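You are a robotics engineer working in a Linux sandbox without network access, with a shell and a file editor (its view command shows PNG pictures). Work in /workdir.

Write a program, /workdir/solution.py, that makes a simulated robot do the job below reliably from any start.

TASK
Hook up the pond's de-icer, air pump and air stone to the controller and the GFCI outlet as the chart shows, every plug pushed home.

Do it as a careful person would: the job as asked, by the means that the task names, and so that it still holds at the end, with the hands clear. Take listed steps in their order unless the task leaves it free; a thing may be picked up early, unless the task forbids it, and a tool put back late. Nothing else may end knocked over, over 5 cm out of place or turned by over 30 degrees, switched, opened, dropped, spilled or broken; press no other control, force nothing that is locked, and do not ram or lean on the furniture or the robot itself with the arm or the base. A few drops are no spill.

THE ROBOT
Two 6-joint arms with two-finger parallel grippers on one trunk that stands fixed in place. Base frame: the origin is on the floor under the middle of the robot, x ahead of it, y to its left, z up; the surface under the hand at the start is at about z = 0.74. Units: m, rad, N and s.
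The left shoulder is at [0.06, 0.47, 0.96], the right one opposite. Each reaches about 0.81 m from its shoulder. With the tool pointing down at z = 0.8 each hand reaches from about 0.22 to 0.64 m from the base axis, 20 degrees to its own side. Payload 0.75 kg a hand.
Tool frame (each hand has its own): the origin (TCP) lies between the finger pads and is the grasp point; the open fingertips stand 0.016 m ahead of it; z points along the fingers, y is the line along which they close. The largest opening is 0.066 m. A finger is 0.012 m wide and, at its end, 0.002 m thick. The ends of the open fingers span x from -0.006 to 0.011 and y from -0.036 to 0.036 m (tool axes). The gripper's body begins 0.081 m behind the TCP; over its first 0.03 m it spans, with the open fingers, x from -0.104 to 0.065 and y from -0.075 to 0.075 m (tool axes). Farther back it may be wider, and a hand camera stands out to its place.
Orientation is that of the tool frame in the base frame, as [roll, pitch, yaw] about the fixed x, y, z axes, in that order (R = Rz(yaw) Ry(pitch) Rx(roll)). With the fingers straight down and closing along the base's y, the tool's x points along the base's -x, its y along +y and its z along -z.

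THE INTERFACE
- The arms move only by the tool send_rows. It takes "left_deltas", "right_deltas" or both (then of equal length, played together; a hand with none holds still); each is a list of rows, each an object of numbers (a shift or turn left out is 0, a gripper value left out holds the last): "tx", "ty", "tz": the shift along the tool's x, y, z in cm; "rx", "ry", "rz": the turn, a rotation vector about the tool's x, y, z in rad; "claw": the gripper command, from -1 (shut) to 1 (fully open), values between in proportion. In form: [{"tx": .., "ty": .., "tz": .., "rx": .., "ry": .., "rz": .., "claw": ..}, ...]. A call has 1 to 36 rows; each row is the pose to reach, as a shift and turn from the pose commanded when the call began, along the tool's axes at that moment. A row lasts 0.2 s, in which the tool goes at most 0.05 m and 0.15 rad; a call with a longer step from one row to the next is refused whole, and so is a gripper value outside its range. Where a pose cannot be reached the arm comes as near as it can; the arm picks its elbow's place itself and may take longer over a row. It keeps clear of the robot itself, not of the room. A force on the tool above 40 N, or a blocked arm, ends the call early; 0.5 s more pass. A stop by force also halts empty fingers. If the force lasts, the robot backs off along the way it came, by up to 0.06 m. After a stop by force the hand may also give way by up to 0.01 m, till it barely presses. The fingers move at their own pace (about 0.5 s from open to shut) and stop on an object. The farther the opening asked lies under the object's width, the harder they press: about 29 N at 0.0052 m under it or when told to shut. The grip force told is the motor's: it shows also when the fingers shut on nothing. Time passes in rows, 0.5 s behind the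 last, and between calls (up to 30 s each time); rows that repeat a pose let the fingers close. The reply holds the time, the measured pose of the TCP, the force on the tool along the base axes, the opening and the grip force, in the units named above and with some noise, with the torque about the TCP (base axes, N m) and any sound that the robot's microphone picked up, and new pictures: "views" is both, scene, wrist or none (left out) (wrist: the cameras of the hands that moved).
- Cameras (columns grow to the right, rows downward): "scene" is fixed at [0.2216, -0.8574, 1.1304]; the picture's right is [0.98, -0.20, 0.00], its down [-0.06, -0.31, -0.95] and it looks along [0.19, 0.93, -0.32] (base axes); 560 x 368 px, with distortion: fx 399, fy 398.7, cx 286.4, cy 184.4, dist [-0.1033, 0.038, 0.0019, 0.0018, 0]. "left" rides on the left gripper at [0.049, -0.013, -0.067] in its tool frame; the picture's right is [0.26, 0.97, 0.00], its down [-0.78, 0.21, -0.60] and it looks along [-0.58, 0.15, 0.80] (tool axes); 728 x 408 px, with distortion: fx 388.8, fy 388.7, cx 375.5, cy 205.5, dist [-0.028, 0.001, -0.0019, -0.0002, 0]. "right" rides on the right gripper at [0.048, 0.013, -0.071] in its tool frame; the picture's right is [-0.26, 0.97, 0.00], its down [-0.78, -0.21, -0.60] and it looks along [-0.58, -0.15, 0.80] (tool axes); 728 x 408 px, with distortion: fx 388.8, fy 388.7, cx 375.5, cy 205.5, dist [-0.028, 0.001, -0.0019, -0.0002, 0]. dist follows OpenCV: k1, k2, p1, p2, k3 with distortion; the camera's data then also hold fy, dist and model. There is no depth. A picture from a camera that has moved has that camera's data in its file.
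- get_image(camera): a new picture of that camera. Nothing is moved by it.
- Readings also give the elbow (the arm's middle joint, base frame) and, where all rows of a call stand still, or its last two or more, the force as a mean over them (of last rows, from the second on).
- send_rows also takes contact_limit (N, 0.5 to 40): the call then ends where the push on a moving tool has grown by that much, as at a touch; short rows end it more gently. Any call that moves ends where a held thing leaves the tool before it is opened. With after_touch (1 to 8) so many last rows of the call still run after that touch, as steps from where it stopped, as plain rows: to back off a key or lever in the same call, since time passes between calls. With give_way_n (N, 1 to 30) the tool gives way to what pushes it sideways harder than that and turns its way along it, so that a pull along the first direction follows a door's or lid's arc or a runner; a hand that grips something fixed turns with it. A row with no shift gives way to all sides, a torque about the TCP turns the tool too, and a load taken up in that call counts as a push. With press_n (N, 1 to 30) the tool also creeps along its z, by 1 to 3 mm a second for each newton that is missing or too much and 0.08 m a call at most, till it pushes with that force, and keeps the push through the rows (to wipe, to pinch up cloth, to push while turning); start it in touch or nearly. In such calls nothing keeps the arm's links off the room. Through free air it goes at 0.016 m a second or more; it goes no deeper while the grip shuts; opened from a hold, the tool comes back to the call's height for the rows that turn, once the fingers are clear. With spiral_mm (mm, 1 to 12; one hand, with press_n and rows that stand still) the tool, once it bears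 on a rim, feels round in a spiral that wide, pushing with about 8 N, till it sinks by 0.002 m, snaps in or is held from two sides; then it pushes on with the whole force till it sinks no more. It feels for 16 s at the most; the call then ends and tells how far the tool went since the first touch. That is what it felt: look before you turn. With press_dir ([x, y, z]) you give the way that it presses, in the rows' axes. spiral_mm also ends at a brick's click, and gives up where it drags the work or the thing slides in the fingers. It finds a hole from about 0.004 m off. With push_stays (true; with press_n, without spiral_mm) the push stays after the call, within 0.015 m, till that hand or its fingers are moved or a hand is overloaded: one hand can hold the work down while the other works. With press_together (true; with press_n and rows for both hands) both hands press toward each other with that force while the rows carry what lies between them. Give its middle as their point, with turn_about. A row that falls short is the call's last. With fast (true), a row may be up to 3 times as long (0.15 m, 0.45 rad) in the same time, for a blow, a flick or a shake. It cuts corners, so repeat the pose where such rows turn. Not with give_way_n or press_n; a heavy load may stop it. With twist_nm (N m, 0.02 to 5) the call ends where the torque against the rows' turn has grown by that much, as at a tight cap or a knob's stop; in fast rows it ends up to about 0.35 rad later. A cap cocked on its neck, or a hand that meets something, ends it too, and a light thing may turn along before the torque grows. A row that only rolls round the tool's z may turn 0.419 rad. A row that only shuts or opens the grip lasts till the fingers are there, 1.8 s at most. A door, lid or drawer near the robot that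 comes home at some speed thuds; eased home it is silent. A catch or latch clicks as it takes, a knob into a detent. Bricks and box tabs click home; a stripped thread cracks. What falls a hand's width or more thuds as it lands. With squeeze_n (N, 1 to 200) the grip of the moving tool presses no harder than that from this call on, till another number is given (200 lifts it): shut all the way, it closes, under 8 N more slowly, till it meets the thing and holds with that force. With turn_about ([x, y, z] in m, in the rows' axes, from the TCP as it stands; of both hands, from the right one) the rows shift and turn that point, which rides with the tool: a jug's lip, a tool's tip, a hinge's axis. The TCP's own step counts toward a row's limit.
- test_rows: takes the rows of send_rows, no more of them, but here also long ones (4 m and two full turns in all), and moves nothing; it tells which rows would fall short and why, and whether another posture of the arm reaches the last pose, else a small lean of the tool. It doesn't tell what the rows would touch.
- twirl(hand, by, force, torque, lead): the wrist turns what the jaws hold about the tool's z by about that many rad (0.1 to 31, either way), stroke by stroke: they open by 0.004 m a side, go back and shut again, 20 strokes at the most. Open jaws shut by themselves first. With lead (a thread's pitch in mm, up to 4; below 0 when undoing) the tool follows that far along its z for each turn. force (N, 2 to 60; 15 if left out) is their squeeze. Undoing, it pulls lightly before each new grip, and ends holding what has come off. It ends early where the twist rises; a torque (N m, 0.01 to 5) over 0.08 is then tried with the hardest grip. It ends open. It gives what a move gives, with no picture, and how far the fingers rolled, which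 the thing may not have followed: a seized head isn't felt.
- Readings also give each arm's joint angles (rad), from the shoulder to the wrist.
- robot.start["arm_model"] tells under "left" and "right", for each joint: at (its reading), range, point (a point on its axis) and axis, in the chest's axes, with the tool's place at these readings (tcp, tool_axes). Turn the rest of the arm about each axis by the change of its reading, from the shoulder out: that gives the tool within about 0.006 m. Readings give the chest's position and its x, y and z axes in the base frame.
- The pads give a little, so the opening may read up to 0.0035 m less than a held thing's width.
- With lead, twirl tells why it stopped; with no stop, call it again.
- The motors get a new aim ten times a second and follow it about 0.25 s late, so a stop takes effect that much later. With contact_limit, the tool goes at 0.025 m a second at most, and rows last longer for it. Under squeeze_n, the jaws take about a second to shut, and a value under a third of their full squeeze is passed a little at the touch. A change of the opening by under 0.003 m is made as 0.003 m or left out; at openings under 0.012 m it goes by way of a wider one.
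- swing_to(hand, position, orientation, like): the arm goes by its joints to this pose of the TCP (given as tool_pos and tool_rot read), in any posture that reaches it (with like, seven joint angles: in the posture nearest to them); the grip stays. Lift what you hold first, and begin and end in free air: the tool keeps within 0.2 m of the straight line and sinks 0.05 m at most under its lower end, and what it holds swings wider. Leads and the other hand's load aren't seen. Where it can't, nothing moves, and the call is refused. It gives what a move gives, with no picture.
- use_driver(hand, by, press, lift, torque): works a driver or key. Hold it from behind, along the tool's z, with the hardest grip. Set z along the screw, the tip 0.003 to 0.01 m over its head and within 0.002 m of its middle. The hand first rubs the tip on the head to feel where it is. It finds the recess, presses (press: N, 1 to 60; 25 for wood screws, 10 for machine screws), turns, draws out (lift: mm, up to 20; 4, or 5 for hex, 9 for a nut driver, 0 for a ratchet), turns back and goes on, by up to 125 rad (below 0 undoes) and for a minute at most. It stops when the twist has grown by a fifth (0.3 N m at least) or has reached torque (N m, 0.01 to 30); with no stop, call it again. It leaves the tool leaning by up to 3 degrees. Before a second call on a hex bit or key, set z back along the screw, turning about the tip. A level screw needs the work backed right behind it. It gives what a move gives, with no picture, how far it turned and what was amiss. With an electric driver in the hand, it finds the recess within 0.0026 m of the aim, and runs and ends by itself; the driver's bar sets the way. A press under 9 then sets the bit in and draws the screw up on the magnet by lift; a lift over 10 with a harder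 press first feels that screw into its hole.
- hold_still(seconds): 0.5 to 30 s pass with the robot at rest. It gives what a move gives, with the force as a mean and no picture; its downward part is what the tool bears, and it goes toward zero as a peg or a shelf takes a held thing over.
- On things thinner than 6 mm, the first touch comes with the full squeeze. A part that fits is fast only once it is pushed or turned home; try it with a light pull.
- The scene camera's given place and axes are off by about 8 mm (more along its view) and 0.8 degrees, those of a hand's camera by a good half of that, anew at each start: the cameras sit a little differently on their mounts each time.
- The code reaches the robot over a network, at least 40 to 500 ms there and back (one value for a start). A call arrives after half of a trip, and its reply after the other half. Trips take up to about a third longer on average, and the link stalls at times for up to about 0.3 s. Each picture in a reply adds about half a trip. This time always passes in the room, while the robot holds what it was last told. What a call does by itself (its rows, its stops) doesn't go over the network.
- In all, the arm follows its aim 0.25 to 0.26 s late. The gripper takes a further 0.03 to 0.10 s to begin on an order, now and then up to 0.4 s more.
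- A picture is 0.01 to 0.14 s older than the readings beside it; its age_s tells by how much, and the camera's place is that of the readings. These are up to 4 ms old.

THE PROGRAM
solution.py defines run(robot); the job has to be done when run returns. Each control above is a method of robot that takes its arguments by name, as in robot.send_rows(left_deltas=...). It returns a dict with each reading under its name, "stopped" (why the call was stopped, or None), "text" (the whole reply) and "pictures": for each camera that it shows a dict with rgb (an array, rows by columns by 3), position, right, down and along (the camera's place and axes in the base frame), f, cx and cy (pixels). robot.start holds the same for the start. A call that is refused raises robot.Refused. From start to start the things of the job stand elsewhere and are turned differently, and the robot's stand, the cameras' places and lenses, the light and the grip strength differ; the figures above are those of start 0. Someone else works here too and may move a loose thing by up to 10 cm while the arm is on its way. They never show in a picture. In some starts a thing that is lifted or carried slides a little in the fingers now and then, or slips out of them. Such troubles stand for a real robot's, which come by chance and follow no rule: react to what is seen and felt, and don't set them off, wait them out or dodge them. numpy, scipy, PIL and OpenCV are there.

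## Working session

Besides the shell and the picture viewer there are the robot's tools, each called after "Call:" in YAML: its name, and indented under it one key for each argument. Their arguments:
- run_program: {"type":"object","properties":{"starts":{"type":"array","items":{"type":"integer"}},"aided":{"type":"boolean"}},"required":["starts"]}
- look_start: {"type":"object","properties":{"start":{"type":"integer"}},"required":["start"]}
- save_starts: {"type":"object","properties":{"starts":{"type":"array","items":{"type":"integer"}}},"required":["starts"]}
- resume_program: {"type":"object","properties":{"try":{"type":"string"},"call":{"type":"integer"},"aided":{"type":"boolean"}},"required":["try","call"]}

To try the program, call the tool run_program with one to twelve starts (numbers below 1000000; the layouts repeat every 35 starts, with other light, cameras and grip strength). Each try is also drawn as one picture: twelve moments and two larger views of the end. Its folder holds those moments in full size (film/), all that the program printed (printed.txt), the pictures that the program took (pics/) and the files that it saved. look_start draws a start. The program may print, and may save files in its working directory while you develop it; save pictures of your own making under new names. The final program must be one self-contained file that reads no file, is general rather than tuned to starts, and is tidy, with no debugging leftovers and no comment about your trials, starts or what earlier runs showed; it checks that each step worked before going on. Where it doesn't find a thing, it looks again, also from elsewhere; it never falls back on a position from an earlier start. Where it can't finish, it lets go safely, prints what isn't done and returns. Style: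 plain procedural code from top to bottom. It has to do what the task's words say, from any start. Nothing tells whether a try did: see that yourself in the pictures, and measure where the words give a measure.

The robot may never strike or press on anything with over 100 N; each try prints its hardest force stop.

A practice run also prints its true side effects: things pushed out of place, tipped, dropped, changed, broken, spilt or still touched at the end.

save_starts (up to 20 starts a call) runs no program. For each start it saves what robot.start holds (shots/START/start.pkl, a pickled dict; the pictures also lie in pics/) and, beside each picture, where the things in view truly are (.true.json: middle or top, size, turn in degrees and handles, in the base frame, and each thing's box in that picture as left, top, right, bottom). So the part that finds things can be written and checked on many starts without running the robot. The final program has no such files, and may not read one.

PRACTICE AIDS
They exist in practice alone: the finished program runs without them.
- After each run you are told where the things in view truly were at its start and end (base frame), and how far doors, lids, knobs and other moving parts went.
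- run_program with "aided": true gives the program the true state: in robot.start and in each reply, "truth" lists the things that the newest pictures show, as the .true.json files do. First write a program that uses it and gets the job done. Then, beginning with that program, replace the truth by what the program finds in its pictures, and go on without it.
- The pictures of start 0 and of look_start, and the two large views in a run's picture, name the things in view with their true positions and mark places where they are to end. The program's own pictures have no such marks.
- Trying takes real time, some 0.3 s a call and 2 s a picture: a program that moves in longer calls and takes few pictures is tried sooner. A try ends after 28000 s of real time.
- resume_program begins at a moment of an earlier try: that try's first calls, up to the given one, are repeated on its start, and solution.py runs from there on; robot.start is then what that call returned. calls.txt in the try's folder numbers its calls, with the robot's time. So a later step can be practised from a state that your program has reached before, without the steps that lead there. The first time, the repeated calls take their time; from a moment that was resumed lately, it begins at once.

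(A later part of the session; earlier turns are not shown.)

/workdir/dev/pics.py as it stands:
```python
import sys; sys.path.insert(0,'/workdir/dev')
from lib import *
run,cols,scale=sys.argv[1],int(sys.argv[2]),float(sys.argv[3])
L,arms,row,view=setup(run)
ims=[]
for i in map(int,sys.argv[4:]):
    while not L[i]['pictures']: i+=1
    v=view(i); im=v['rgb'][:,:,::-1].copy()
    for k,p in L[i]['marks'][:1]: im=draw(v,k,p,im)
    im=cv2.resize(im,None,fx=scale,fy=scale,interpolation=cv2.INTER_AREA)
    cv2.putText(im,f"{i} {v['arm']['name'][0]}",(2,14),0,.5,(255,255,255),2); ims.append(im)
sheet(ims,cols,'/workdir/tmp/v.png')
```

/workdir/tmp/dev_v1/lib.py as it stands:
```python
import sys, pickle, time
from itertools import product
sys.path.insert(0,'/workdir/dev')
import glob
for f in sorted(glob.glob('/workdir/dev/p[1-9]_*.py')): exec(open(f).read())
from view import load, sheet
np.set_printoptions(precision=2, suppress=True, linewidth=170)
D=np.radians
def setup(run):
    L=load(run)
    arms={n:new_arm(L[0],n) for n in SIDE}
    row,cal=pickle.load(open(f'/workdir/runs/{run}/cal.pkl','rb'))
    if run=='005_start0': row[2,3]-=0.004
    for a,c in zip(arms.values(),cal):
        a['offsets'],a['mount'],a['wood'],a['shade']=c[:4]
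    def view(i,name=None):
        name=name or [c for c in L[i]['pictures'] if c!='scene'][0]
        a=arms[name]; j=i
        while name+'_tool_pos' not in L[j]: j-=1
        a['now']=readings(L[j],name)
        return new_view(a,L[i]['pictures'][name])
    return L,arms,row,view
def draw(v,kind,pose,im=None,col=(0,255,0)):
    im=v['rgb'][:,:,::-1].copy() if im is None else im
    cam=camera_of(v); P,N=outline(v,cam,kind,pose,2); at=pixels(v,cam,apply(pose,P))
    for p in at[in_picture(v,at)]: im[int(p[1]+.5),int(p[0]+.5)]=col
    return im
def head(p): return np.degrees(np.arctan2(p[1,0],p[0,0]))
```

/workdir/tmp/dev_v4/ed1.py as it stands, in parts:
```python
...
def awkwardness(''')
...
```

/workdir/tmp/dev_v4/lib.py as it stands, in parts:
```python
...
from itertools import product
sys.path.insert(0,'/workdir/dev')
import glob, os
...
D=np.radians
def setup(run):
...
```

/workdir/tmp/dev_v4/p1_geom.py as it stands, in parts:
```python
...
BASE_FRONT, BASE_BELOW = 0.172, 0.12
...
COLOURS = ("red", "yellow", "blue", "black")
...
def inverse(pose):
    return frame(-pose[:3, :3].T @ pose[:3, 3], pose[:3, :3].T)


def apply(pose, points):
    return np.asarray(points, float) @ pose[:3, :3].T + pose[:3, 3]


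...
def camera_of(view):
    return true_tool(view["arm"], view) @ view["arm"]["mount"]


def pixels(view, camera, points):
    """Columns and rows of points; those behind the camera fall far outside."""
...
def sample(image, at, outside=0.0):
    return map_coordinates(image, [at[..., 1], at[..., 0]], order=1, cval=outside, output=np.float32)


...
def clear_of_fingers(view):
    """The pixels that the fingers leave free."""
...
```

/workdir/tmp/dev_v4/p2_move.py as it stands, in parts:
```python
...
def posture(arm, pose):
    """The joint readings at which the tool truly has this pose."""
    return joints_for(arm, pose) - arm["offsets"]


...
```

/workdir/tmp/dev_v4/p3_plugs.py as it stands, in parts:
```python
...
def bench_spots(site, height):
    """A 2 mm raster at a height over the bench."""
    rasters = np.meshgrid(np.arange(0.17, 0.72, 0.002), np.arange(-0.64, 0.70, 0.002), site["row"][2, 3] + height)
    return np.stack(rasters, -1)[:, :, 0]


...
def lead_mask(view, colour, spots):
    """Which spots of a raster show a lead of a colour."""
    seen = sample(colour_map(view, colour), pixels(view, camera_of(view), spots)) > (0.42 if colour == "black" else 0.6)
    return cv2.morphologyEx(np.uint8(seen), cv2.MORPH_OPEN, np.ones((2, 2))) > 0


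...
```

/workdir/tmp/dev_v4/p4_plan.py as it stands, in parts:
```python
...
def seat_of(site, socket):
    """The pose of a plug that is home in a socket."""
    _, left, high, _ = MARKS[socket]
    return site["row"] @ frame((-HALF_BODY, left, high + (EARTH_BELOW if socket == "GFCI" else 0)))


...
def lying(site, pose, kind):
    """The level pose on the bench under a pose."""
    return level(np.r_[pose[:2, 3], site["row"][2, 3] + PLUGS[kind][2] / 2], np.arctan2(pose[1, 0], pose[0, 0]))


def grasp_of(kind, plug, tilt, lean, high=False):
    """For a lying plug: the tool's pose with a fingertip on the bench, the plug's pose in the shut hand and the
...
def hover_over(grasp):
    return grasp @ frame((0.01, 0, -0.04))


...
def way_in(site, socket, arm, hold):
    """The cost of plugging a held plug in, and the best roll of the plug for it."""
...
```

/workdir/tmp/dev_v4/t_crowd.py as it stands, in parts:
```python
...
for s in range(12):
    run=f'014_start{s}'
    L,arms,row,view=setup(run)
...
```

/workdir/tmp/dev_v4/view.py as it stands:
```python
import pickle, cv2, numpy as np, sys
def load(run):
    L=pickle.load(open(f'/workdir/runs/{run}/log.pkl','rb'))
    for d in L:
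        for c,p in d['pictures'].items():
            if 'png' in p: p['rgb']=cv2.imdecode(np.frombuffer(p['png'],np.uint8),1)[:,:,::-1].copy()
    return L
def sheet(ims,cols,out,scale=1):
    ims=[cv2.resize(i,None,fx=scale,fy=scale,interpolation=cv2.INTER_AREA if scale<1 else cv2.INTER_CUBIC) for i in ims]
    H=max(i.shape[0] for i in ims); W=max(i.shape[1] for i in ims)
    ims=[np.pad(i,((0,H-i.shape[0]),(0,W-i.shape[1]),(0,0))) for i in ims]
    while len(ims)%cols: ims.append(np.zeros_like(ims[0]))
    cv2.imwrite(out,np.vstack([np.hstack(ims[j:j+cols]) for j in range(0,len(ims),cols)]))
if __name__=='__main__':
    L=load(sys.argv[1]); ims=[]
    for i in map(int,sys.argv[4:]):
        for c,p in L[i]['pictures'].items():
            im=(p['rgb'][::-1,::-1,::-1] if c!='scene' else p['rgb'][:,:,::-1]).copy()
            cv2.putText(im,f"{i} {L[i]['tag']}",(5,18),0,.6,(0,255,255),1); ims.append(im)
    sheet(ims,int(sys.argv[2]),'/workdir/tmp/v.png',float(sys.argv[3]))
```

View /workdir/tmp/v.png

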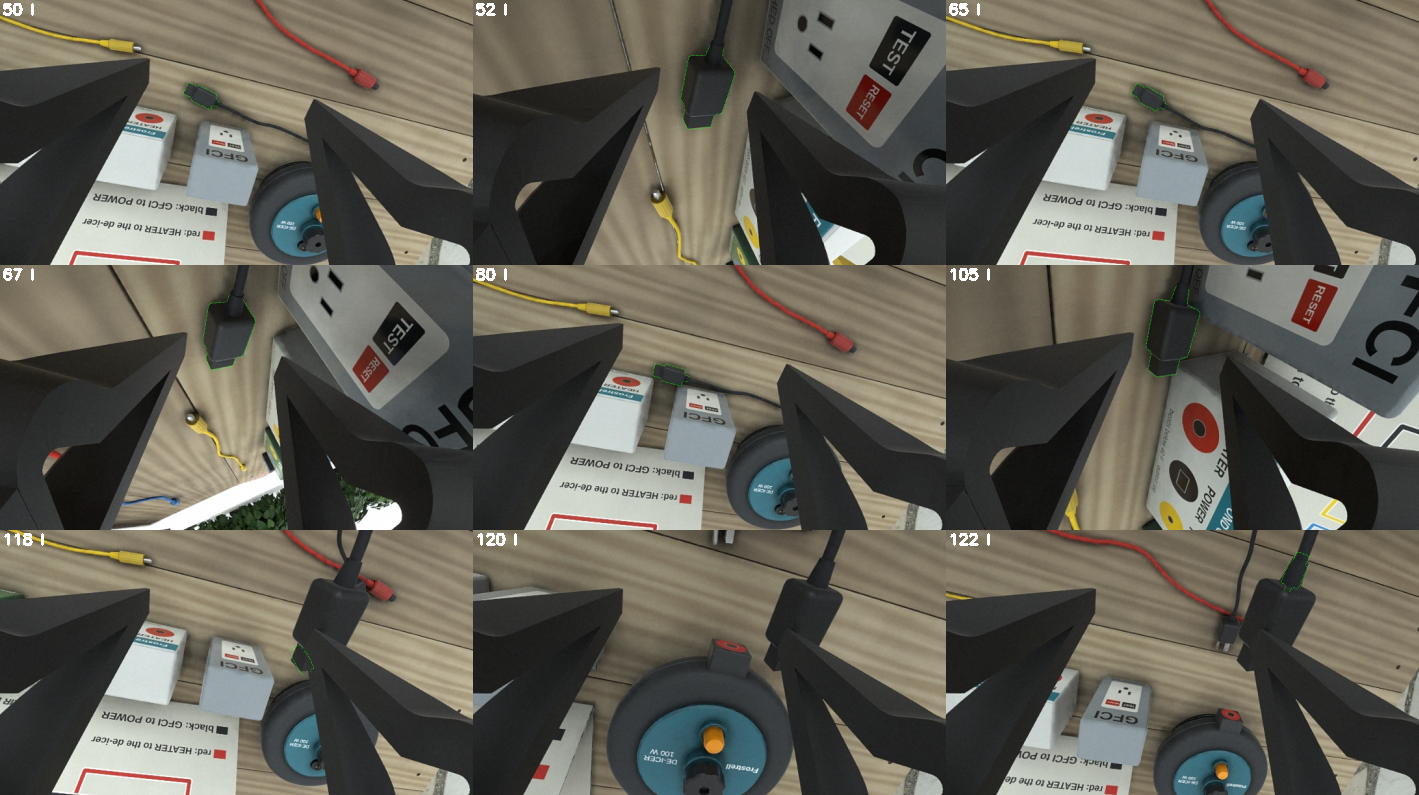

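```bash
cd /workdir; grep -vE 'creep|gap|aim|sees (left|right) \[\]|loose|cal |drive|in hand \[|SPY|blocked' runs/016_start8/notes.txt | sed -E "s/, '[01]\.[0-9]+ \[.*//; s/ p-?0\.[0-9]//; s/\{'red.*\}//; s/array//g" | awk '$1>290' | cut -c1-150 | head -120; grep -E 'direct|rest' runs/016_start16/notes.txt | head -6
```

```text
 292   grip 0.0238
 326 == AIR t=493.8
 329   sees left ['1.00 [278.1  62.5 750.8] h109'
 329   CROWDED
 347   DRAG [278.1  62.5 750.8]  ('right', ([304.5, -27.1, 760.3]), ([  20., -160.,    0.]), '[309.8 -94.9 750.8] h99')
 359   grip 0.0035
 367   sees right ['0.97 [305.8 -97.9 750.9] h103'
 367   direct 3.2 right tilt20 lean0  c0.0
 369   hover 1.00 [305.6 -95.6 751. ] h103 moved [-0.2  2.2  0.2]
 378   grip 0.0139
 419   grip 0.007
 431 == stone t=653.0
 434   sees right ['1.00 [ 416.3 -373.3  751.1] h-60'
 434   direct 2.1 right tilt20 lean0  c0.0
 436   hover 1.00 [ 417.  -372.1  750. ] h-61 moved [ 0.7  1.2 -0.8]
 446   grip 0.0136
 486   grip 0.0072
 496 == HEATER t=740.2
 499   sees right ['1.00 [ 423.5 -229.2  752.2] h-131'
 499   direct inf right tilt-10 lean0  c6.9
 499   rest 5.7 right tilt15 lean-5  c0.9 [282.   44.  752.3] h-1
 501   hover 1.00 [ 418.1 -227.   750.4] h-112 moved [-5.4  2.2 -2. ]
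 510   grip 0.0165
 521    !! {'right hand out of reach, approached as far as the arm can': "row 1 (row 1: the arm would meet the robot's body; short by 0.003 m and 0.0 
 523    !! {'right hand out of reach, approached as far as the arm can': "row 1 (row 1: the arm would meet the robot's body; short by 0.018 m and 0.0 
 523   put down
 528   sees left ['1.00 [411.9  38.7 752.4] h85'
 528   direct 6.4 left tilt15 lean-15  c1.7
 530   hover 1.00 [411.3  41.5 750.9] h81 p-1.0 moved [-0.6  2.8 -1.4]
 539   grip 0.0168
 578   grip 0.007
 592 == de-icer t=893.6
 614   sees right ['0.71 [ 302.  -171.6  752.7] h-33']
 616   sees right ['1.00 [ 303.6 -170.4  752.3] h-30'
 616   direct 4.5 left tilt25 lean-20  c3.0
 619   hover 0.95 [ 305.7 -171.3  752. ] h-32 moved [ 2.1 -0.9 -0.3]
 630   grip 0.0029
 632   NOT picked
 636   sees right ['1.00 [ 325.7 -188.2  751.9] h-4'
 636   direct 7.2 left tilt20 lean-35 HIGH c5.8
 639   hover 0.83 [ 324.3 -187.8  755. ] h-11 p1.1 moved [-1.4  0.4  2.6]
 647   grip 0.0029
 649   NOT picked
 653   sees right ['1.00 [ 339.4 -197.3  752. ] h0'
 671   DRAG [ 339.4 -197.3  752.3]  ('right', ([ 328.2, -173.5,  760.3]), ([-40., 160.,   0.]), '[294.6 -39.  752.3] h-76')
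 682   grip 0.0012
 687   sees right ['1.00 [ 345.2 -201.8  752. ] h11'
 687   direct inf right tilt-10 lean0  c6.9
 687   rest inf None None
 689   sees right ['1.00 [ 345.8 -201.7  751.9] h11'
 689   direct 16.7 left tilt15 lean-40 HIGH c15.1
 689   rest 17.4 left tilt15 lean-40 HIGH c15.1 [385.1 352.9 752.3] h40
 692   hover 0.87 [ 345.9 -200.6  753.1] h5 moved [0.  1.  0.7]
 700   grip 0.0023
 702   NOT picked
 706   sees right ['1.00 [ 358.5 -208.1  751.9] h10'
 724   DRAG [ 358.5 -208.1  752.3]  ('right', ([ 338.5, -210.4,  760.3]), ([-60., 160.,   0.]), '[285.6 -69.2 752.3] h-69')
 735   grip 0.0064
 743   sees right ['0.69 [299.8 -87.5 751.1] h-43'
 745   sees right ['0.75 [300.2 -86.3 750.6] h-43'
 747   sees right ['0.73 [299.9 -84.8 750. ] h-41'
 749   sees right ['0.56 [403.5 -79.4 752.1] h-106'
 753   sees right ['0.71 [288.7 -66.8 752.6] h140'
 763   sees right ['0.43 [374.9 -99.1 751.4] h12'
 765   sees right ['0.43 [299.6 -86.  751. ] h-43']
 776   direct 1.6 left tilt20 lean0  c0.0
 778   hover 0.92 [301.1 -86.9 754.7] h-42 p1.2 moved [ 1.  -0.6  2.3]
 788   grip 0.0165
 792    !! {'stopped': 'stopped in row 17 (left hand): the held thing left the tool; the commanded pose is now the measured one'}
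 810   sees left ['0.64 [451.2 128.3 751.9] h29'
 812   sees left ['0.87 [449.1 130.4 751.5] h39'
 812   direct 3.0 left tilt15 lean-20  c1.7
 814   hover 0.86 [450.4 130.7 753.4] h37 moved [1.2 0.3 1.1]
 822    !! {'stopped': 'stopped in row 4 (left hand): the held thing left the tool; the commanded pose is now the measured one'}
 822   grip 0.0
 824   NOT picked
 829   sees left ['0.83 [434.4 124.6 751.9] h45'
 829   direct 2.2 left tilt20 lean-10 HIGH c0.3
 831   hover 1.00 [437.7 127.9 757. ] h47 p1.3 moved [3.2 3.3 4.7]
 839   grip 0.0159
 843    !! {'stopped': 'stopped in row 6 (left hand): the held thing left the tool; the commanded pose is now the measured one', 'heard': 'thud'}
 853   sees left ['0.88 [394.9 124.  751.6] h53'
 853   direct 2.1 left tilt20 lean0 HIGH c0.0
 855   hover 1.00 [394.7 124.1 754.5] h57 p1.3 moved [-0.1  0.1  2.1]
 863   grip 0.0165
 867    !! {'stopped': "stopped in row 8 (left hand): the force on the tool changed by as much as was asked; the commanded pose now lies on the row's 
 868    !! {'stopped': 'stopped in row 2 (left hand): the held thing left the tool; the commanded pose is now the measured one', 'heard': 'thud'}
 868   SNAG
 880   put down
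 885   sees left ['1.00 [425.2 132.3 752.1] h40'
 903   DRAG [425.2 132.3 752.3]  None
 906   sees left ['1.00 [424.9 132.6 752.2] h41'
 906   direct 1.6 left tilt20 lean0  c0.0
 908   hover 1.00 [425.1 132.7 754.4] h42 p1.5 moved [0.2 0.1 2.1]
 919   grip 0.0168
 923    !! {'stopped': "stopped in row 6 (left hand): the force on the tool changed by as much as was asked; the commanded pose now lies on the row's 
 924    !! {'stopped': "stopped in row 3 (left hand): the force on the tool changed by as much as was asked; the commanded pose now lies on the row's 
 924   SNAG
 935   put down
 935 => FAILED de-icer
 959 == de-icer t=1499.8
 963   sees left ['1.00 [419.9 135.4 752.1] h44'
 963   direct 1.6 left tilt20 lean0  c0.0
 965   hover 1.00 [420.  135.9 752.3] h44 moved [ 0.   0.4 -0. ]
 975   grip 0.0165
 979    !! {'stopped': "stopped in row 5 (left hand): the force on the tool changed by as much as was asked; the commanded pose now lies on the row's 
 980    !! {'stopped': "stopped in row 3 (left hand): the force on the tool changed by as much as was asked; the commanded pose now lies on the row's 
 980   SNAG
 991   put down
 996   sees left ['1.00 [419.  136.2 752.2] h44'
 996   direct 2.1 left tilt20 lean0 HIGH c0.0
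 998   hover 1.00 [419.5 136.3 751.8] h43 moved [ 0.5  0.1 -0.6]
1006   grip 0.0165
1010    !! {'stopped': "stopped in row 7 (left hand): the force on the tool changed by as much as was asked; the commanded pose now lies on the row's 
1011    !! {'stopped': 'stopped in row 3 (left hand): the held thing left the tool; the commanded pose is now the measured one'}
1011   SNAG
1024   put down
1029   sees left ['1.00 [385.1 130.2 752. ] h58'
1047   DRAG [385.1 130.2 752.3]  ('left', ([377.2,  97.8, 760.3]), ([-40., 160.,   0.]), '[346.5 225.7 752.3] h-74')
1060   grip 0.0035
  50   direct 17.6 left tilt40 lean20  c7.6
  50   rest 20.7 left tilt15 lean10  c1.3 [331.4 117.7 751.4] h40 p0.0
  77   direct inf left tilt-10 lean0  c6.9
  77   rest 19.4 left tilt20 lean0  c0.0 [331.4 117.7 751.4] h40 p0.0
 102   direct inf left tilt-10 lean0  c6.9
 102   rest 19.4 left tilt20 lean0  c0.0 [331.4 117.7 751.4] h40 p0.0
```

View /workdir/runs/016_start8/film.png

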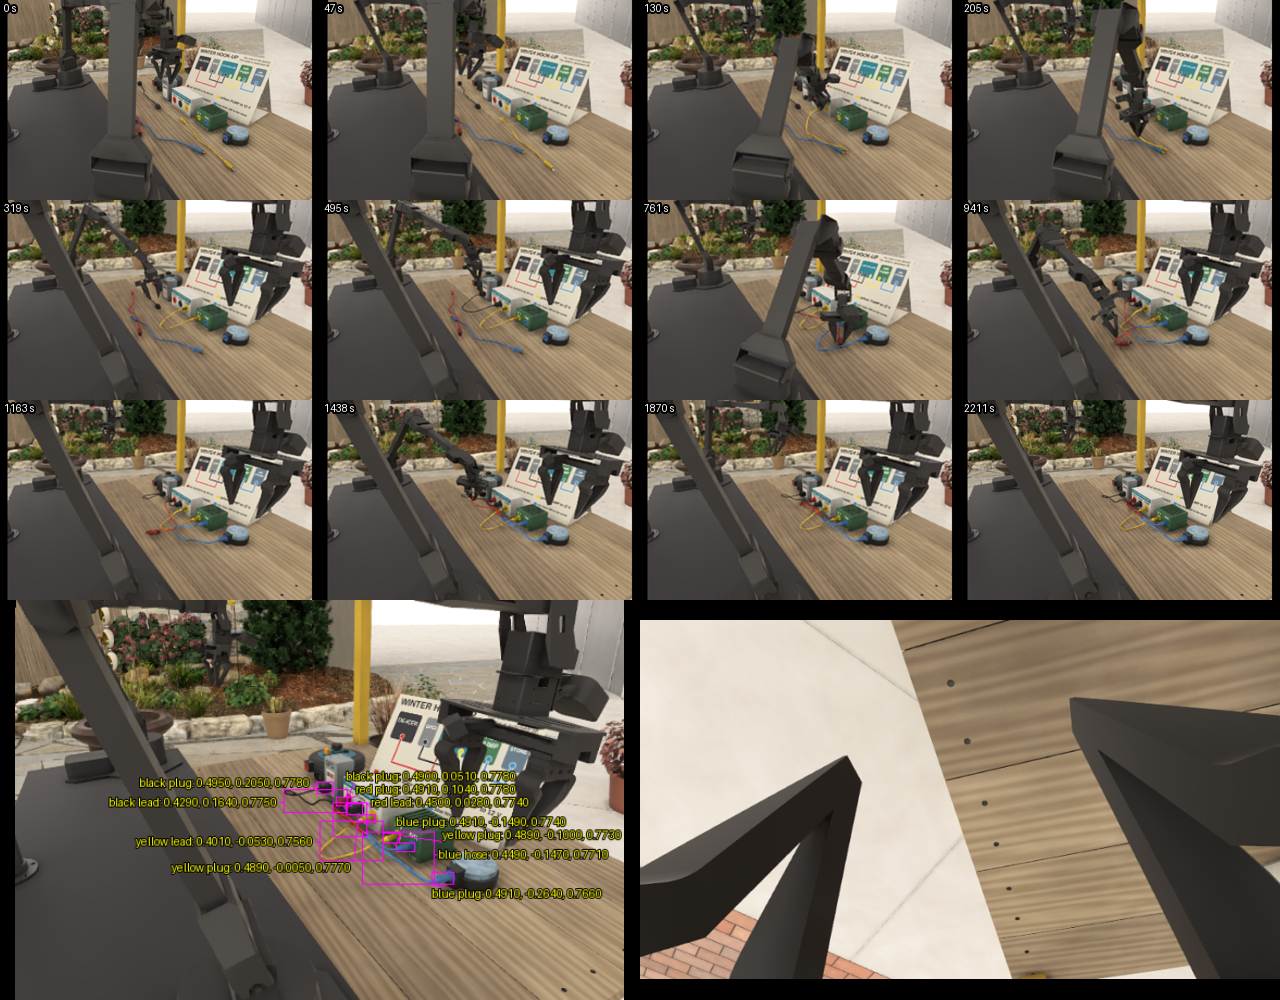

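```bash
cd /workdir; OMP_NUM_THREADS=1 python3 dev/pics.py 016_start8 3 0.65 329 367 434 499 528 616 776 812 963
```

```text
(no output)
```

View /workdir/tmp/v.png

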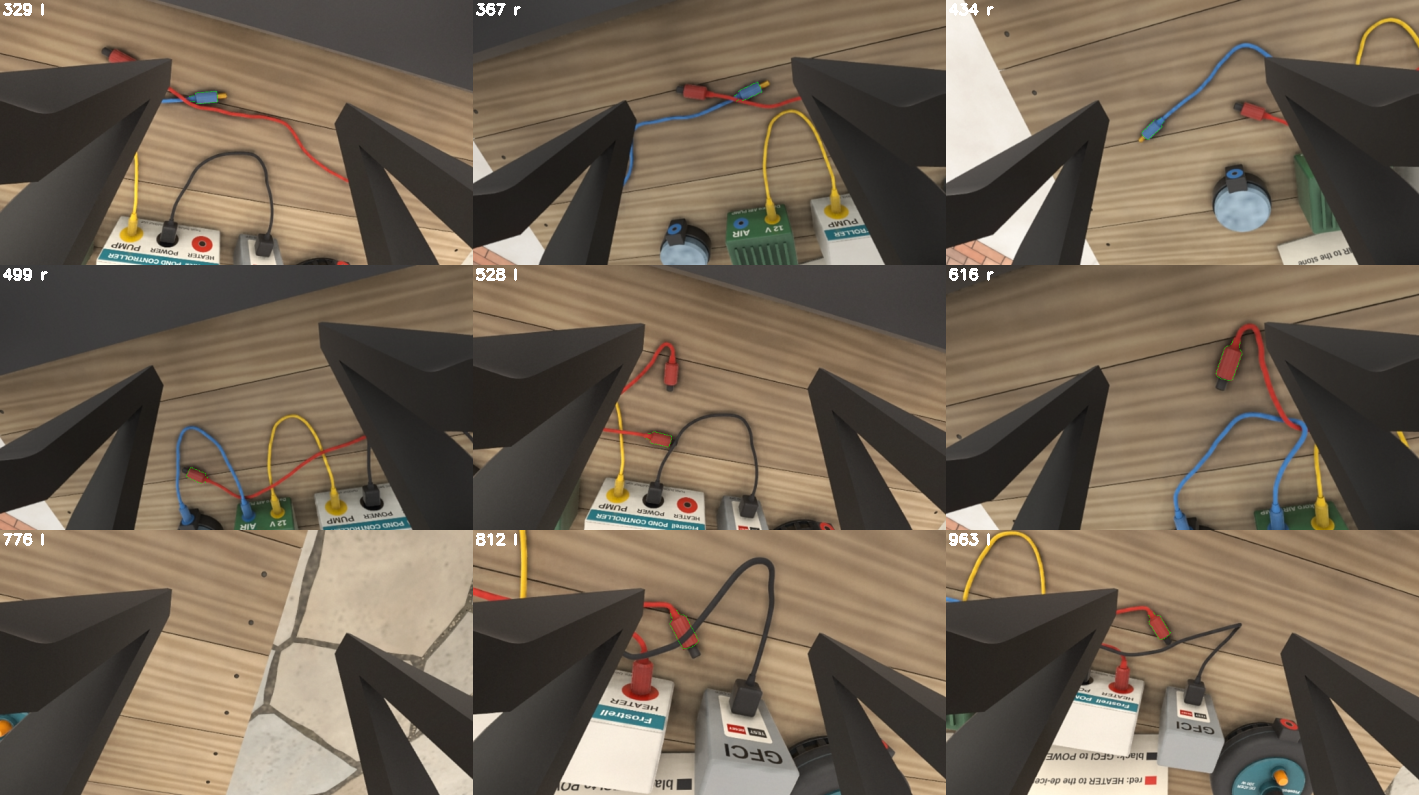

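```bash
cd /workdir; cat > dev/t_under.py <<'EOF'
import sys,re; sys.path.insert(0,'/workdir/dev')
from lib import *
def cuts(view, site):
    spots = bench_spots(site, 0.003)
    x, y, _ = apply(inverse(site["row"]), spots).transpose(2, 0, 1)
    bare = (spots[..., 0] > BASE_FRONT + 0.012) & ((x < -0.012) | (y > 0.42) | (y < -0.39)) & (abs(spots[..., 1] - camera_of(view)[1, 3]) < 0.2)
    masks={c:np.uint8(bare&lead_mask(view,c,spots)) for c in COLOURS}
    out={}
    for low in COLOURS:
        _,parts,sizes,_=cv2.connectedComponentsWithStats(masks[low])
        for top in COLOURS:
            if top==low: continue
            n,tops=cv2.connectedComponents(cv2.dilate(masks[top],np.ones((7,7))))
            for k in range(1,n):
                met=[p for p in np.unique(parts[tops==k]) if p and sizes[p,4]>50]
                if len(met)>1: out[(top,low)]=1
    return out
for run in [f'014_start{s}' for s in range(12)]+[f'016_start{s}' for s in (12,13,14,15,16,17,18,19,4,6,8,11)]:
    L,arms,row,view=setup(run)
    site={'arms':list(arms.values()),'row':row,'plugged':set(),'loose':{},'home':set(),'pushed':set()}
    idx=[i for i in range(1,60) if L[i]['pictures']][:18 if run<'016' else 20]
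    views=[view(i) for i in idx]; views=[v for v in views if v['read'][2,3]>0.95]
    tot={}
    for v in views:
        for k in cuts(v,site): tot[k]=tot.get(k,0)+1
    print(run,tot,[(t['name'],t['middle'][2]) for t in L[0]['truth'] if ('lead' in t['name'] or 'hose' in t['name']) and t['middle'][2]>0.7445])
EOF
OMP_NUM_THREADS=1 python3 dev/t_under.py
```

```text
Traceback (most recent call last):
  File "/workdir/dev/t_under.py", line 26, in <module>
    print(run,tot,[(t['name'],t['middle'][2]) for t in L[0]['truth'] if ('lead' in t['name'] or 'hose' in t['name']) and t['middle'][2]>0.7445])
                                                                                                                         ~^^^^^^^^^^
KeyError: 'middle'
```

```bash
cd /workdir; python3 - <<'EOF'
import pickle
L=pickle.load(open('runs/016_start8/log.pkl','rb'))
print(L[0]['truth'][:2])
EOF
sed -i "s/t\['middle'\]\[2\]/(t.get('middle') or t.get('position') or t.get('centre') or t.get('center') or [0,0,0])[2]/g" dev/t_under.py; OMP_NUM_THREADS=1 python3 dev/t_under.py
```

```text
[{'name': 'red lead', 'centre': [0.307, 0.161, 0.746], 'corners': [[0.368, 0.344, 0.749], [0.368, 0.344, 0.749], [0.26, -0.025, 0.749], [0.26, -0.025, 0.749]], 'top_z': 0.753}, {'name': 'red plug', 'centre': [0.374, 0.367, 0.749], 'size': [0.018, 0.018, 0.052], 'yaw': -16.0, 'tilt': 90, 'foot_top_z': [0.74, 0.758]}]
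014_start0 {} []
014_start1 {} [('red lead', 0.745)]
014_start2 {} []
014_start3 {} []
014_start4 {} []
014_start5 {} []
014_start6 {('black', 'red'): 1, ('red', 'black'): 1} [('black lead', 0.746)]
014_start7 {('black', 'red'): 1, ('red', 'black'): 1} [('black lead', 0.746)]
014_start8 {('red', 'blue'): 1} [('red lead', 0.746)]
014_start9 {('red', 'yellow'): 1} [('red lead', 0.746)]
014_start10 {} []
014_start11 {} []
016_start12 {} []
016_start13 {} []
016_start14 {} []
016_start15 {('black', 'blue'): 1} []
016_start16 {} []
016_start17 {('red', 'blue'): 2} [('red lead', 0.746)]
016_start18 {('blue', 'yellow'): 3} []
016_start19 {} []
016_start4 {} []
016_start6 {('black', 'red'): 1, ('red', 'black'): 1} [('black lead', 0.746)]
016_start8 {('red', 'blue'): 3} [('red lead', 0.746)]
016_start11 {} []
```

```bash
cd /workdir; cat > dev/t_under2.py <<'EOF'
import sys,re; sys.path.insert(0,'/workdir/dev')
from lib import *
ims=[]
for run in ['014_start1','016_start6','014_start7','014_start9','016_start15','016_start17','016_start18','016_start19']:
    L,arms,row,view=setup(run)
    site={'arms':list(arms.values()),'row':row,'plugged':set(),'loose':{},'home':set(),'pushed':set()}
    idx=[i for i in range(1,60) if L[i]['pictures']][:18 if run<'016' else 20]
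    views=[view(i) for i in idx]; views=[v for v in views if v['read'][2,3]>0.95]
    spots=np.stack(np.meshgrid(np.arange(0.55,-0.5,-0.0015),np.arange(0.58,0.18,-0.0015),[row[2,3]+0.003]),-1)[:,:,0][...,[1,0,2]]
    best=np.full(spots.shape[:2],9.); im=np.zeros(spots.shape,np.uint8)
    for v in views:
        cam=camera_of(v); at=pixels(v,cam,spots); d=abs(spots[...,1]-cam[1,3]); ok=(sample(clear_of_fingers(v),at)>0.99)&(d<best)
        im[ok]=np.stack([sample(v['rgb'][:,:,c],at) for c in (2,1,0)],-1)[ok]; best[ok]=d[ok]
    cv2.putText(im,run,(2,14),0,.5,(255,255,255),2); ims.append(im)
sheet(ims,2,'/workdir/tmp/v.png')
EOF
OMP_NUM_THREADS=1 python3 dev/t_under2.py
```

```text
(no output)
```

View /workdir/tmp/v.png

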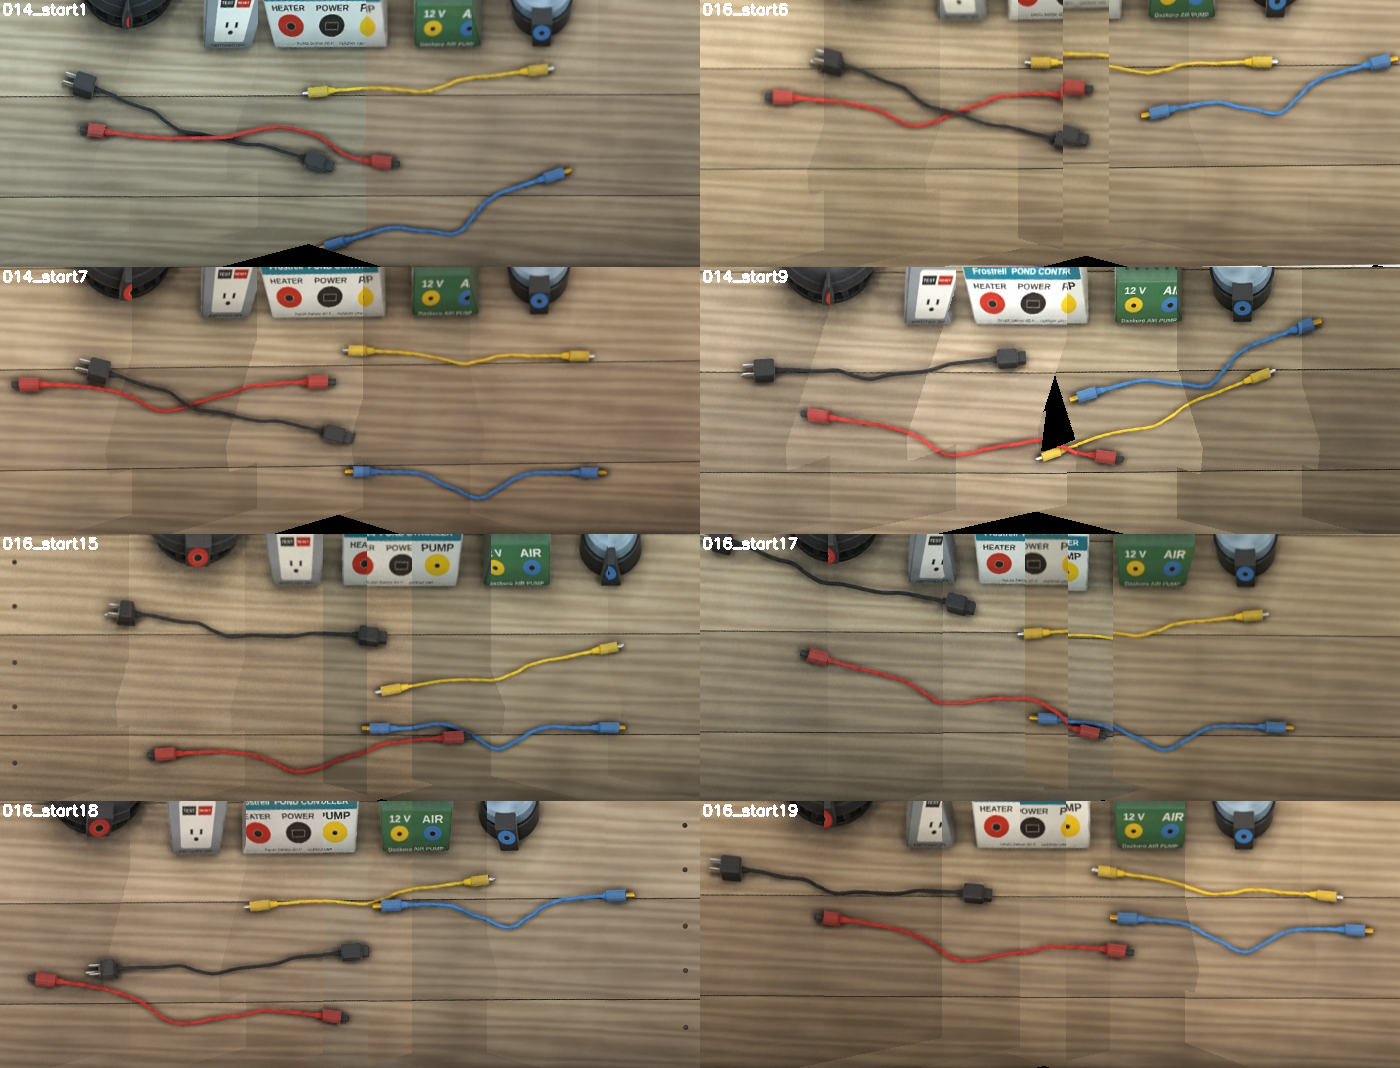

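```bash
cd /workdir; awk '$1>=616 && $1<=702' runs/016_start8/notes.txt | grep -E 'creep|grip|direct' | cut -c1-170; echo; awk '($1>=90 && $1<=200) || ($1>=283 && $1<=352) || ($1>=535 && $1<=640)' runs/016_start4/notes.txt | grep -vE 'SPY|sees (left|right) \[\]|aim' | sed -E "s/, '[01]\.[0-9]+ \[.*//; s/ p-?0\.[0-9]//; s/\{'red.*\}//; s/array//g" | cut -c1-160; echo;  awk '($1>=312 && $1<=445)' runs/016_start11/notes.txt | grep -vE 'SPY|sees (left|right) \[\]|aim|in hand \[|drive' | sed -E "s/, '[01]\.[0-9]+ \[.*//; s/ p-?0\.[0-9]//; s/\{'red.*\}//; s/array//g" | cut -c1-160 | tail -12
```

```text
 616   direct 4.5 left tilt25 lean-20  c3.0
 629   creep (-5.2,-0.3,-0.9) (-0.4,-1.1,-0.1) (2.6,-1.0,-0.2) (2.9,-1.5,0.5) (3.4,-2.2,0.7) (3.6,-2.5,0.9)
 630   grip 0.0029
 636   direct 7.2 left tilt20 lean-35 HIGH c5.8
 646   creep (-22.0,0.0,-1.1) (-15.4,0.0,-0.8) (-10.5,-0.8,0.0) (-5.0,0.1,-0.5) (-1.4,-0.8,-0.1) (-0.1,-0.6,0.2)
 647   grip 0.0029
 681   creep (-11.2,0.8,1.7) (-7.2,2.0,3.1) (-3.5,2.2,3.2) (1.5,1.5,0.7) (4.0,1.3,0.4) (4.1,1.4,0.6)
 682   grip 0.0012
 687   direct inf right tilt-10 lean0  c6.9
 689   direct 16.7 left tilt15 lean-40 HIGH c15.1
 699   creep (-22.8,2.3,-2.0) (-16.3,-1.4,-1.0) (-9.4,-0.3,-0.9) (-4.9,-0.4,-1.1) (-1.6,-0.0,-1.1) (0.3,-0.4,0.1)
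 700   grip 0.0023

  92   sees right ['0.99 [ 391.  -355.2  746.6] h-77'
  92   CROWDED
 110   DRAG [ 391.  -355.2  746.3]  ('right', ([ 379.3, -259. ,  756.8]), ([ -0., 160.,   0.]), '[ 381.8 -195.9  746.3] h-88')
 120   creep (-11.1,-3.5,3.0) (-5.8,-2.2,1.9) (-1.1,-1.8,0.5) (1.4,-0.6,-0.2) (3.1,0.3,-0.5) (3.2,0.1,-0.5)
 121   grip 0.002
 126   sees right ['1.00 [ 390.2 -354.5  746.5] h-76'
 126   direct 2.7 right tilt20 lean0  c0.0
 128   hover 1.00 [ 390.9 -356.6  744.6] h-76 moved [ 0.6 -2.1 -1.7]
 133   creep (-30.0,-0.8,-0.9) (-23.5,-0.0,-0.5) (-15.9,0.1,-0.1) (-12.9,2.1,-0.5) (-10.6,7.3,-1.4)
 135   NOT picked
 138   sees right ['1.00 [ 392.1 -353.3  746.2] h-79'
 138   direct 3.5 right tilt25 lean0 HIGH c0.2
 140   hover 1.00 [ 392.5 -354.6  745.2] h-79 moved [ 0.3 -1.3 -1.1]
 146   creep (-29.5,-0.7,-1.7) (-23.0,-0.8,0.3) (-16.8,0.4,-0.4) (-10.1,0.3,0.4) (-6.6,0.2,-0.3) (-5.1,2.5,-0.9)
 147   grip 0.0116
 149   in hand None 0.63(-2.0,0.0,2.3) 0.88(-6.0,-6.0,34.2) share0.66
 152   NOT picked
 155   sees right ['1.00 [ 391.6 -353.1  746.3] h-78'
 173   DRAG [ 391.6 -353.1  746.3]  ('right', ([ 388.3, -320.9,  756.8]), ([-60., 140.,   0.]), '[ 340.9 -210.7  746.3] h-67')
 183   creep (-9.6,0.2,0.7) (-5.4,-0.9,0.6) (-1.7,-1.6,0.6) (1.6,-0.5,0.5) (3.1,-0.3,0.3) (3.2,-0.5,0.2)
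 184   grip 0.0054
 192   sees right ['0.99 [ 289.2 -256.   746.3] h-88'
 192   direct 2.7 right tilt20 lean0  c0.0
 194   hover 1.00 [ 289.2 -257.1  745.5] h-88 moved [-0.  -1.1 -0.7]
 284   sees left ['0.69 [295.7  -4.2 748.7] h-45'
 286   sees left ['0.92 [295.8  -4.5 748.5] h-45'
 286   CROWDED
 304   DRAG [295.8  -4.5 748.8]  ('left', ([270. , 117.1, 756.8]), ([ -0., 160.,   0.]), '[277.8 153.  748.8] h-86')
 315   creep (-10.7,0.7,1.2) (-5.9,2.0,2.4) (-2.6,1.8,2.2) (0.4,1.0,1.7) (2.3,0.4,0.9) (3.1,0.2,0.8)
 316   grip 0.0031
 324   sees left ['0.91 [286.3 154.5 748.9] h-42'
 324   direct inf left tilt-10 lean0  c6.9
 324   rest 7.5 left tilt15 lean5  c0.7 [327.4  71.  748.8] h41
 326   hover 0.79 [286.3 155.  748.6] h-44 moved [-0.1  0.5 -0.2]
 333   creep (-22.8,-0.5,-1.0) (-15.6,0.5,0.3) (-9.9,-0.7,-0.2) (-5.1,-0.5,0.4) (-1.7,-0.4,-0.1) (-0.6,-0.2,0.4)
 334   grip 0.0211
 336   in hand [-1.3 -0.1  7.5] tilt23.3 yaw-0.6 0.65(2.0,0.0,0.0) 0.85(3.0,1.0,3.4) share0.84
 345   put down
 348   sees left ['0.63 [306.9  30.1 748.8] h-21'
 350   sees left ['0.98 [306.9  30.5 748.7] h-21'
 350   direct 4.5 right tilt20 lean5  c0.2
 542   creep (-0.2,-2.2,0.4) (0.5,-1.0,-0.0) (2.6,0.4,-0.2) (3.3,0.3,-0.2) (4.1,0.5,-0.6) (4.5,0.4,-0.5)
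 547   drive 2:-8.4 4:-7.2 4:-6.4 5:-5.8 6:-5.3 end (-5.3,0.0,0.1) F (-15.2,-4.8,2.4) 
 552   drive 8:-4.9 10:-4.7 11:-4.2 12:-4.1 14:-3.4 end (-3.4,0.5,-0.1) F (-23.1,-5.8,1.3) 
 558   gap AIR 3.5 1.00(-2.0,0.0,0.0) share0.98
 564   creep (-17.8,-2.4,-5.7) (-8.3,-0.6,-0.6) (-5.7,0.1,-0.4) (-1.8,0.3,0.1) (-0.5,-0.8,-0.6)
 565   grip 0.0068
 572   drive 8:-4.9 10:-4.8 11:-4.7 12:-4.7 14:-4.7 16:-3.8/0.5 17:-1.6/0.1 end (-1.6,0.1,0.3) F (-22.0,-1.8,0.4) SNAP
 576 == stone t=774.1
 614   DRAG None  ('right', ([ 247.2, -273.7,  756.8]), ([ 120., -140.,    0.]), '[ 285.3 -350.3  743.4] h142')
 623   creep (-16.4,1.1,2.0) (-11.4,2.6,3.8) (-6.1,1.7,2.5) (-1.6,1.2,1.8) (1.7,0.2,0.7) (2.8,-0.3,-0.2)
 624   grip 0.0031
 632   sees right ['0.75 [ 289.  -492.4  747. ] h-100'
 634   sees right ['1.00 [ 288.9 -492.2  748. ] h-100'
 634   direct 1.4 right tilt20 lean0  c0.0
 636   hover 1.00 [ 289.3 -491.4  748.2] h-100 moved [0.4 0.8 0.9]

 415   sees left ['0.99 [244.2 454.8 748.8] h109'
 415   direct 1.1 left tilt20 lean5  c0.1
 417   hover 1.00 [244.5 454.8 747.4] h109 moved [ 0.3  0.1 -1.5]
 425   creep (-15.3,-0.2,0.4) (-10.8,-0.4,-0.7) (-4.6,0.3,-0.3) (-0.2,0.3,0.8) (1.3,-0.6,1.0) (1.6,-0.9,1.0)
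 426    !! {'stopped': 'stopped in row 1 (left hand): the force on the tool passed its limit at 41 N (the readings are from after the stop); the commanded pose 
 426   grip 0.0257
 428   NOT picked
 433   sees left ['0.99 [246.1 455.1 748.8] h110'
 433   direct 1.8 left tilt20 lean5 HIGH c0.1
 435   hover 1.00 [246.2 454.7 747.8] h109 moved [ 0.1 -0.3 -1.1]
 442   creep (-23.9,-0.6,-0.4) (-17.0,0.3,-0.3) (-9.8,-0.4,0.3) (-4.4,-0.8,-0.2) (-1.5,-0.6,-0.3) (0.2,0.0,-0.0)
 443   grip 0.0168
```

```bash
cd /workdir; OMP_NUM_THREADS=1 python3 dev/pics.py 016_start8 2 0.65 619 639; cp tmp/v.png tmp/a.png; OMP_NUM_THREADS=1 python3 dev/pics.py 016_start4 3 0.6 92 149 580 606 608 610; python3 -c "
import cv2,numpy as np
a,b=cv2.imread('/workdir/tmp/a.png'),cv2.imread('/workdir/tmp/v.png')
a=cv2.copyMakeBorder(a,0,0,0,b.shape[1]-a.shape[1],0); cv2.imwrite('/workdir/tmp/v.png',np.vstack([a,b]))"; awk '($1>=576 && $1<=614)' runs/016_start4/notes.txt | cut -c1-100
```

```text
 576 == stone t=774.1
 579   sees right []
 581   sees right []
 583   sees right []
 585   sees right []
 587   sees right []
 589   sees right []
 591   sees right []
 594   sees left []
 596   sees left []
 614   DRAG None {'red': 1471, 'yellow': 757, 'blue': 504, 'black': 996} ('right', array([ 247.2, -2
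```

View /workdir/tmp/v.png

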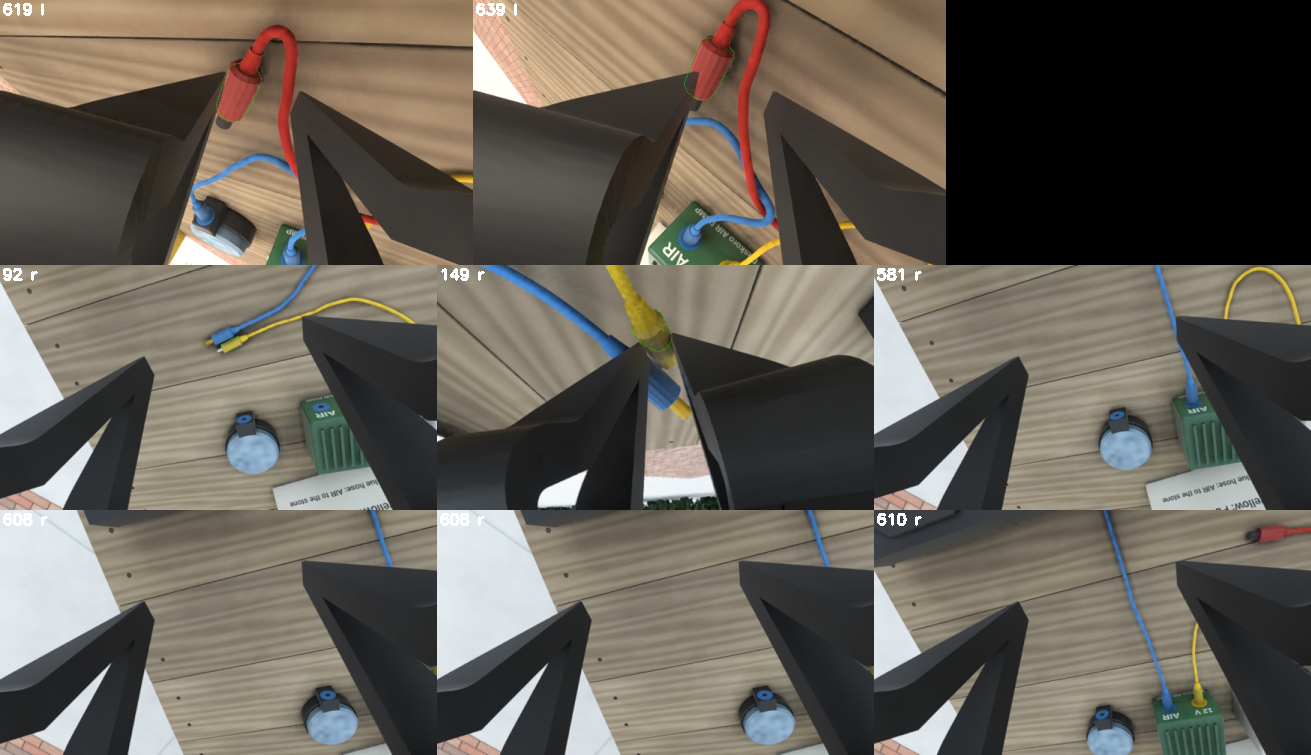

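```bash
cd /workdir; grep -E 'sees|direct|rest|== ' runs/016_start16/notes.txt | sed -E "s/, '[01]\.[0-9]+ \[.*//; s/ p-?0\.[0-9]//" | awk '$1<110 || $1>340' | cut -c1-110 | head -40; cat > dev/t_r.py <<'EOF'
import sys,re; sys.path.insert(0,'/workdir/dev')
from lib import *
L,arms,row,view=setup('016_start16')
site={'arms':list(arms.values()),'row':row,'plugged':set(),'loose':{},'home':set(),'pushed':set()}
p=lying(site,L[77]['marks'][0][1],'appliance')
for a in arms.values():
  for t in range(15,51,5):
    g,h,o=grasp_of('appliance',p,D(t),0)
    seat=seat_of(site,'POWER')
    print(a['name'],t,'grasp',round(awkwardness(site,a,g,o),1),round(awkwardness(site,a,hover_over(g),o),1),'in',round(way_in(site,'POWER',a,h)[0],1),posture(a,seat@inverse(h)),posture(a,g))
EOF
OMP_NUM_THREADS=1 python3 dev/t_r.py
```

```text
  48 == POWER t=75.0
  50   sees left ['0.98 [497.8  24.9 751.5] h-94'
  50   direct 17.6 left tilt40 lean20  c7.6
  50   rest 20.7 left tilt15 lean10  c1.3 [331.4 117.7 751.4] h40
  77   sees left ['0.94 [288.3  72.3 751.6] h-41'
  77   direct inf left tilt-10 lean0  c6.9
  77   rest 19.4 left tilt20 lean0  c0.0 [331.4 117.7 751.4] h40
 102   sees left ['0.97 [296.9  70.3 751.5] h-33'
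 102   direct inf left tilt-10 lean0  c6.9
 102   rest 19.4 left tilt20 lean0  c0.0 [331.4 117.7 751.4] h40
 345   sees left ['0.95 [297.9  63.7 751.4] h-34'
 345   direct inf left tilt-10 lean0  c6.9
 345   rest 19.4 left tilt20 lean0  c0.0 [331.4 117.7 751.4] h40
 368 == GFCI t=630.3
 371   sees left ['0.51 [427.8 311.7 754.3] h25']
 373   sees left ['0.83 [428.5 313.1 754.1] h25'
 411   sees left ['0.85 [344.8 201.6 754.4] h20'
 411   direct 3.5 left tilt20 lean0  c0.0
 473 == HEATER t=791.4
 476   sees left ['1.00 [447.4   9.3 751.3] h-84'
 476   direct 4.8 left tilt25 lean0  c0.2
 537 == de-icer t=885.4
 540   sees left ['1.00 [391.  387.  751.4] h89'
 540   direct 1.7 left tilt20 lean0  c0.0
 583 == PUMP t=952.8
 586   sees left ['1.00 [373.7  22.1 749.3] h102'
 586   direct 4.5 right tilt20 lean0  c0.0
 630 == 12 V t=1025.1
 633   sees right ['1.00 [ 444.5 -306.   748.9] h-74'
 633   direct 3.2 right tilt20 lean0  c0.0
 692 == AIR t=1113.8
 695   sees right ['1.00 [312.3 -69.4 749.9] h99'
 695   direct 2.7 right tilt20 lean0  c0.0
 757 == stone t=1209.0
 760   sees right ['1.00 [ 294.9 -398.9  749.9] h-124'
 760   direct 1.7 right tilt20 lean-5  c0.1
 846 == POWER t=1343.7
 850   sees left ['0.66 [254.5  -5.6 751.4] h-94'
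 852   sees left ['0.73 [254.4  -6.3 751.4] h-94']
 854   sees left ['0.85 [253.8  -5.7 751.1] h-92'
left 15 grasp 0 0 in inf [ 0.84  1.33  0.22 -0.23  1.44  0.84] [ 1.1   0.58  1.85 -0.24  0.51  0.56]
left 20 grasp 0.0 0 in inf [ 0.86  1.34  0.22 -0.3   1.38  0.88] [ 1.11  0.56  1.92 -0.42  0.39  0.74]
left 25 grasp 0.6 0.3 in inf [ 0.88  1.35  0.22 -0.37  1.33  0.92] [ 1.13  0.55  1.98 -0.73  0.3   1.07]
left 30 grasp 1.5 inf in inf [ 0.9   1.31  0.34 -0.46  1.22  0.99] [ 1.15  0.54  2.04 -1.28  0.26  1.62]
left 35 grasp 7.6 inf in 16.7 [ 0.92  1.21  0.57 -0.59  1.06  1.12] [ 1.17  0.55  2.1  -1.84  0.29  2.2 ]
left 40 grasp inf inf in 10.4 [ 0.94  1.16  0.7  -0.72  0.98  1.25] [ 1.19  0.56  2.14 -2.18  0.39  2.55]
left 45 grasp inf inf in 8.4 [ 0.96  1.14  0.79 -0.87  0.92  1.39] [ 1.21  0.58  2.18 -2.36  0.51  2.75]
left 50 grasp inf inf in 7.9 [ 0.98  1.13  0.85 -1.02  0.89  1.53] [ 1.22  0.62  2.21 -2.46  0.65  2.87]
right 15 grasp inf inf in inf [ 0.83  1.33  0.23 -0.18  1.4   0.89] [ 1.26  1.37  0.23 -0.23  1.63  2.  ]
right 20 grasp inf inf in inf [ 0.85  1.33  0.23 -0.26  1.34  0.92] [ 1.28  1.38  0.23 -0.31  1.66  2.02]
right 25 grasp inf inf in inf [ 0.87  1.34  0.23 -0.33  1.28  0.96] [ 1.31  1.39  0.23 -0.38  1.7   2.04]
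right 30 grasp inf inf in inf [ 0.89  1.23  0.48 -0.44  1.11  1.07] [ 1.33  1.4   0.23 -0.46  1.73  2.05]
right 35 grasp inf inf in 10.5 [ 0.92  1.16  0.65 -0.56  0.99  1.19] [ 1.36  1.42  0.23 -0.53  1.77  2.06]
right 40 grasp inf inf in 7.4 [ 0.94  1.13  0.76 -0.69  0.91  1.32] [ 1.38  1.43  0.23 -0.61  1.8   2.07]
right 45 grasp inf inf in 6.6 [ 0.95  1.11  0.85 -0.84  0.86  1.46] [ 1.39  1.45  0.23 -0.68  1.84  2.08]
right 50 grasp inf inf in 6.5 [ 0.97  1.1   0.91 -0.99  0.84  1.6 ] [ 1.41  1.47  0.23 -0.75  1.87  2.08]
```

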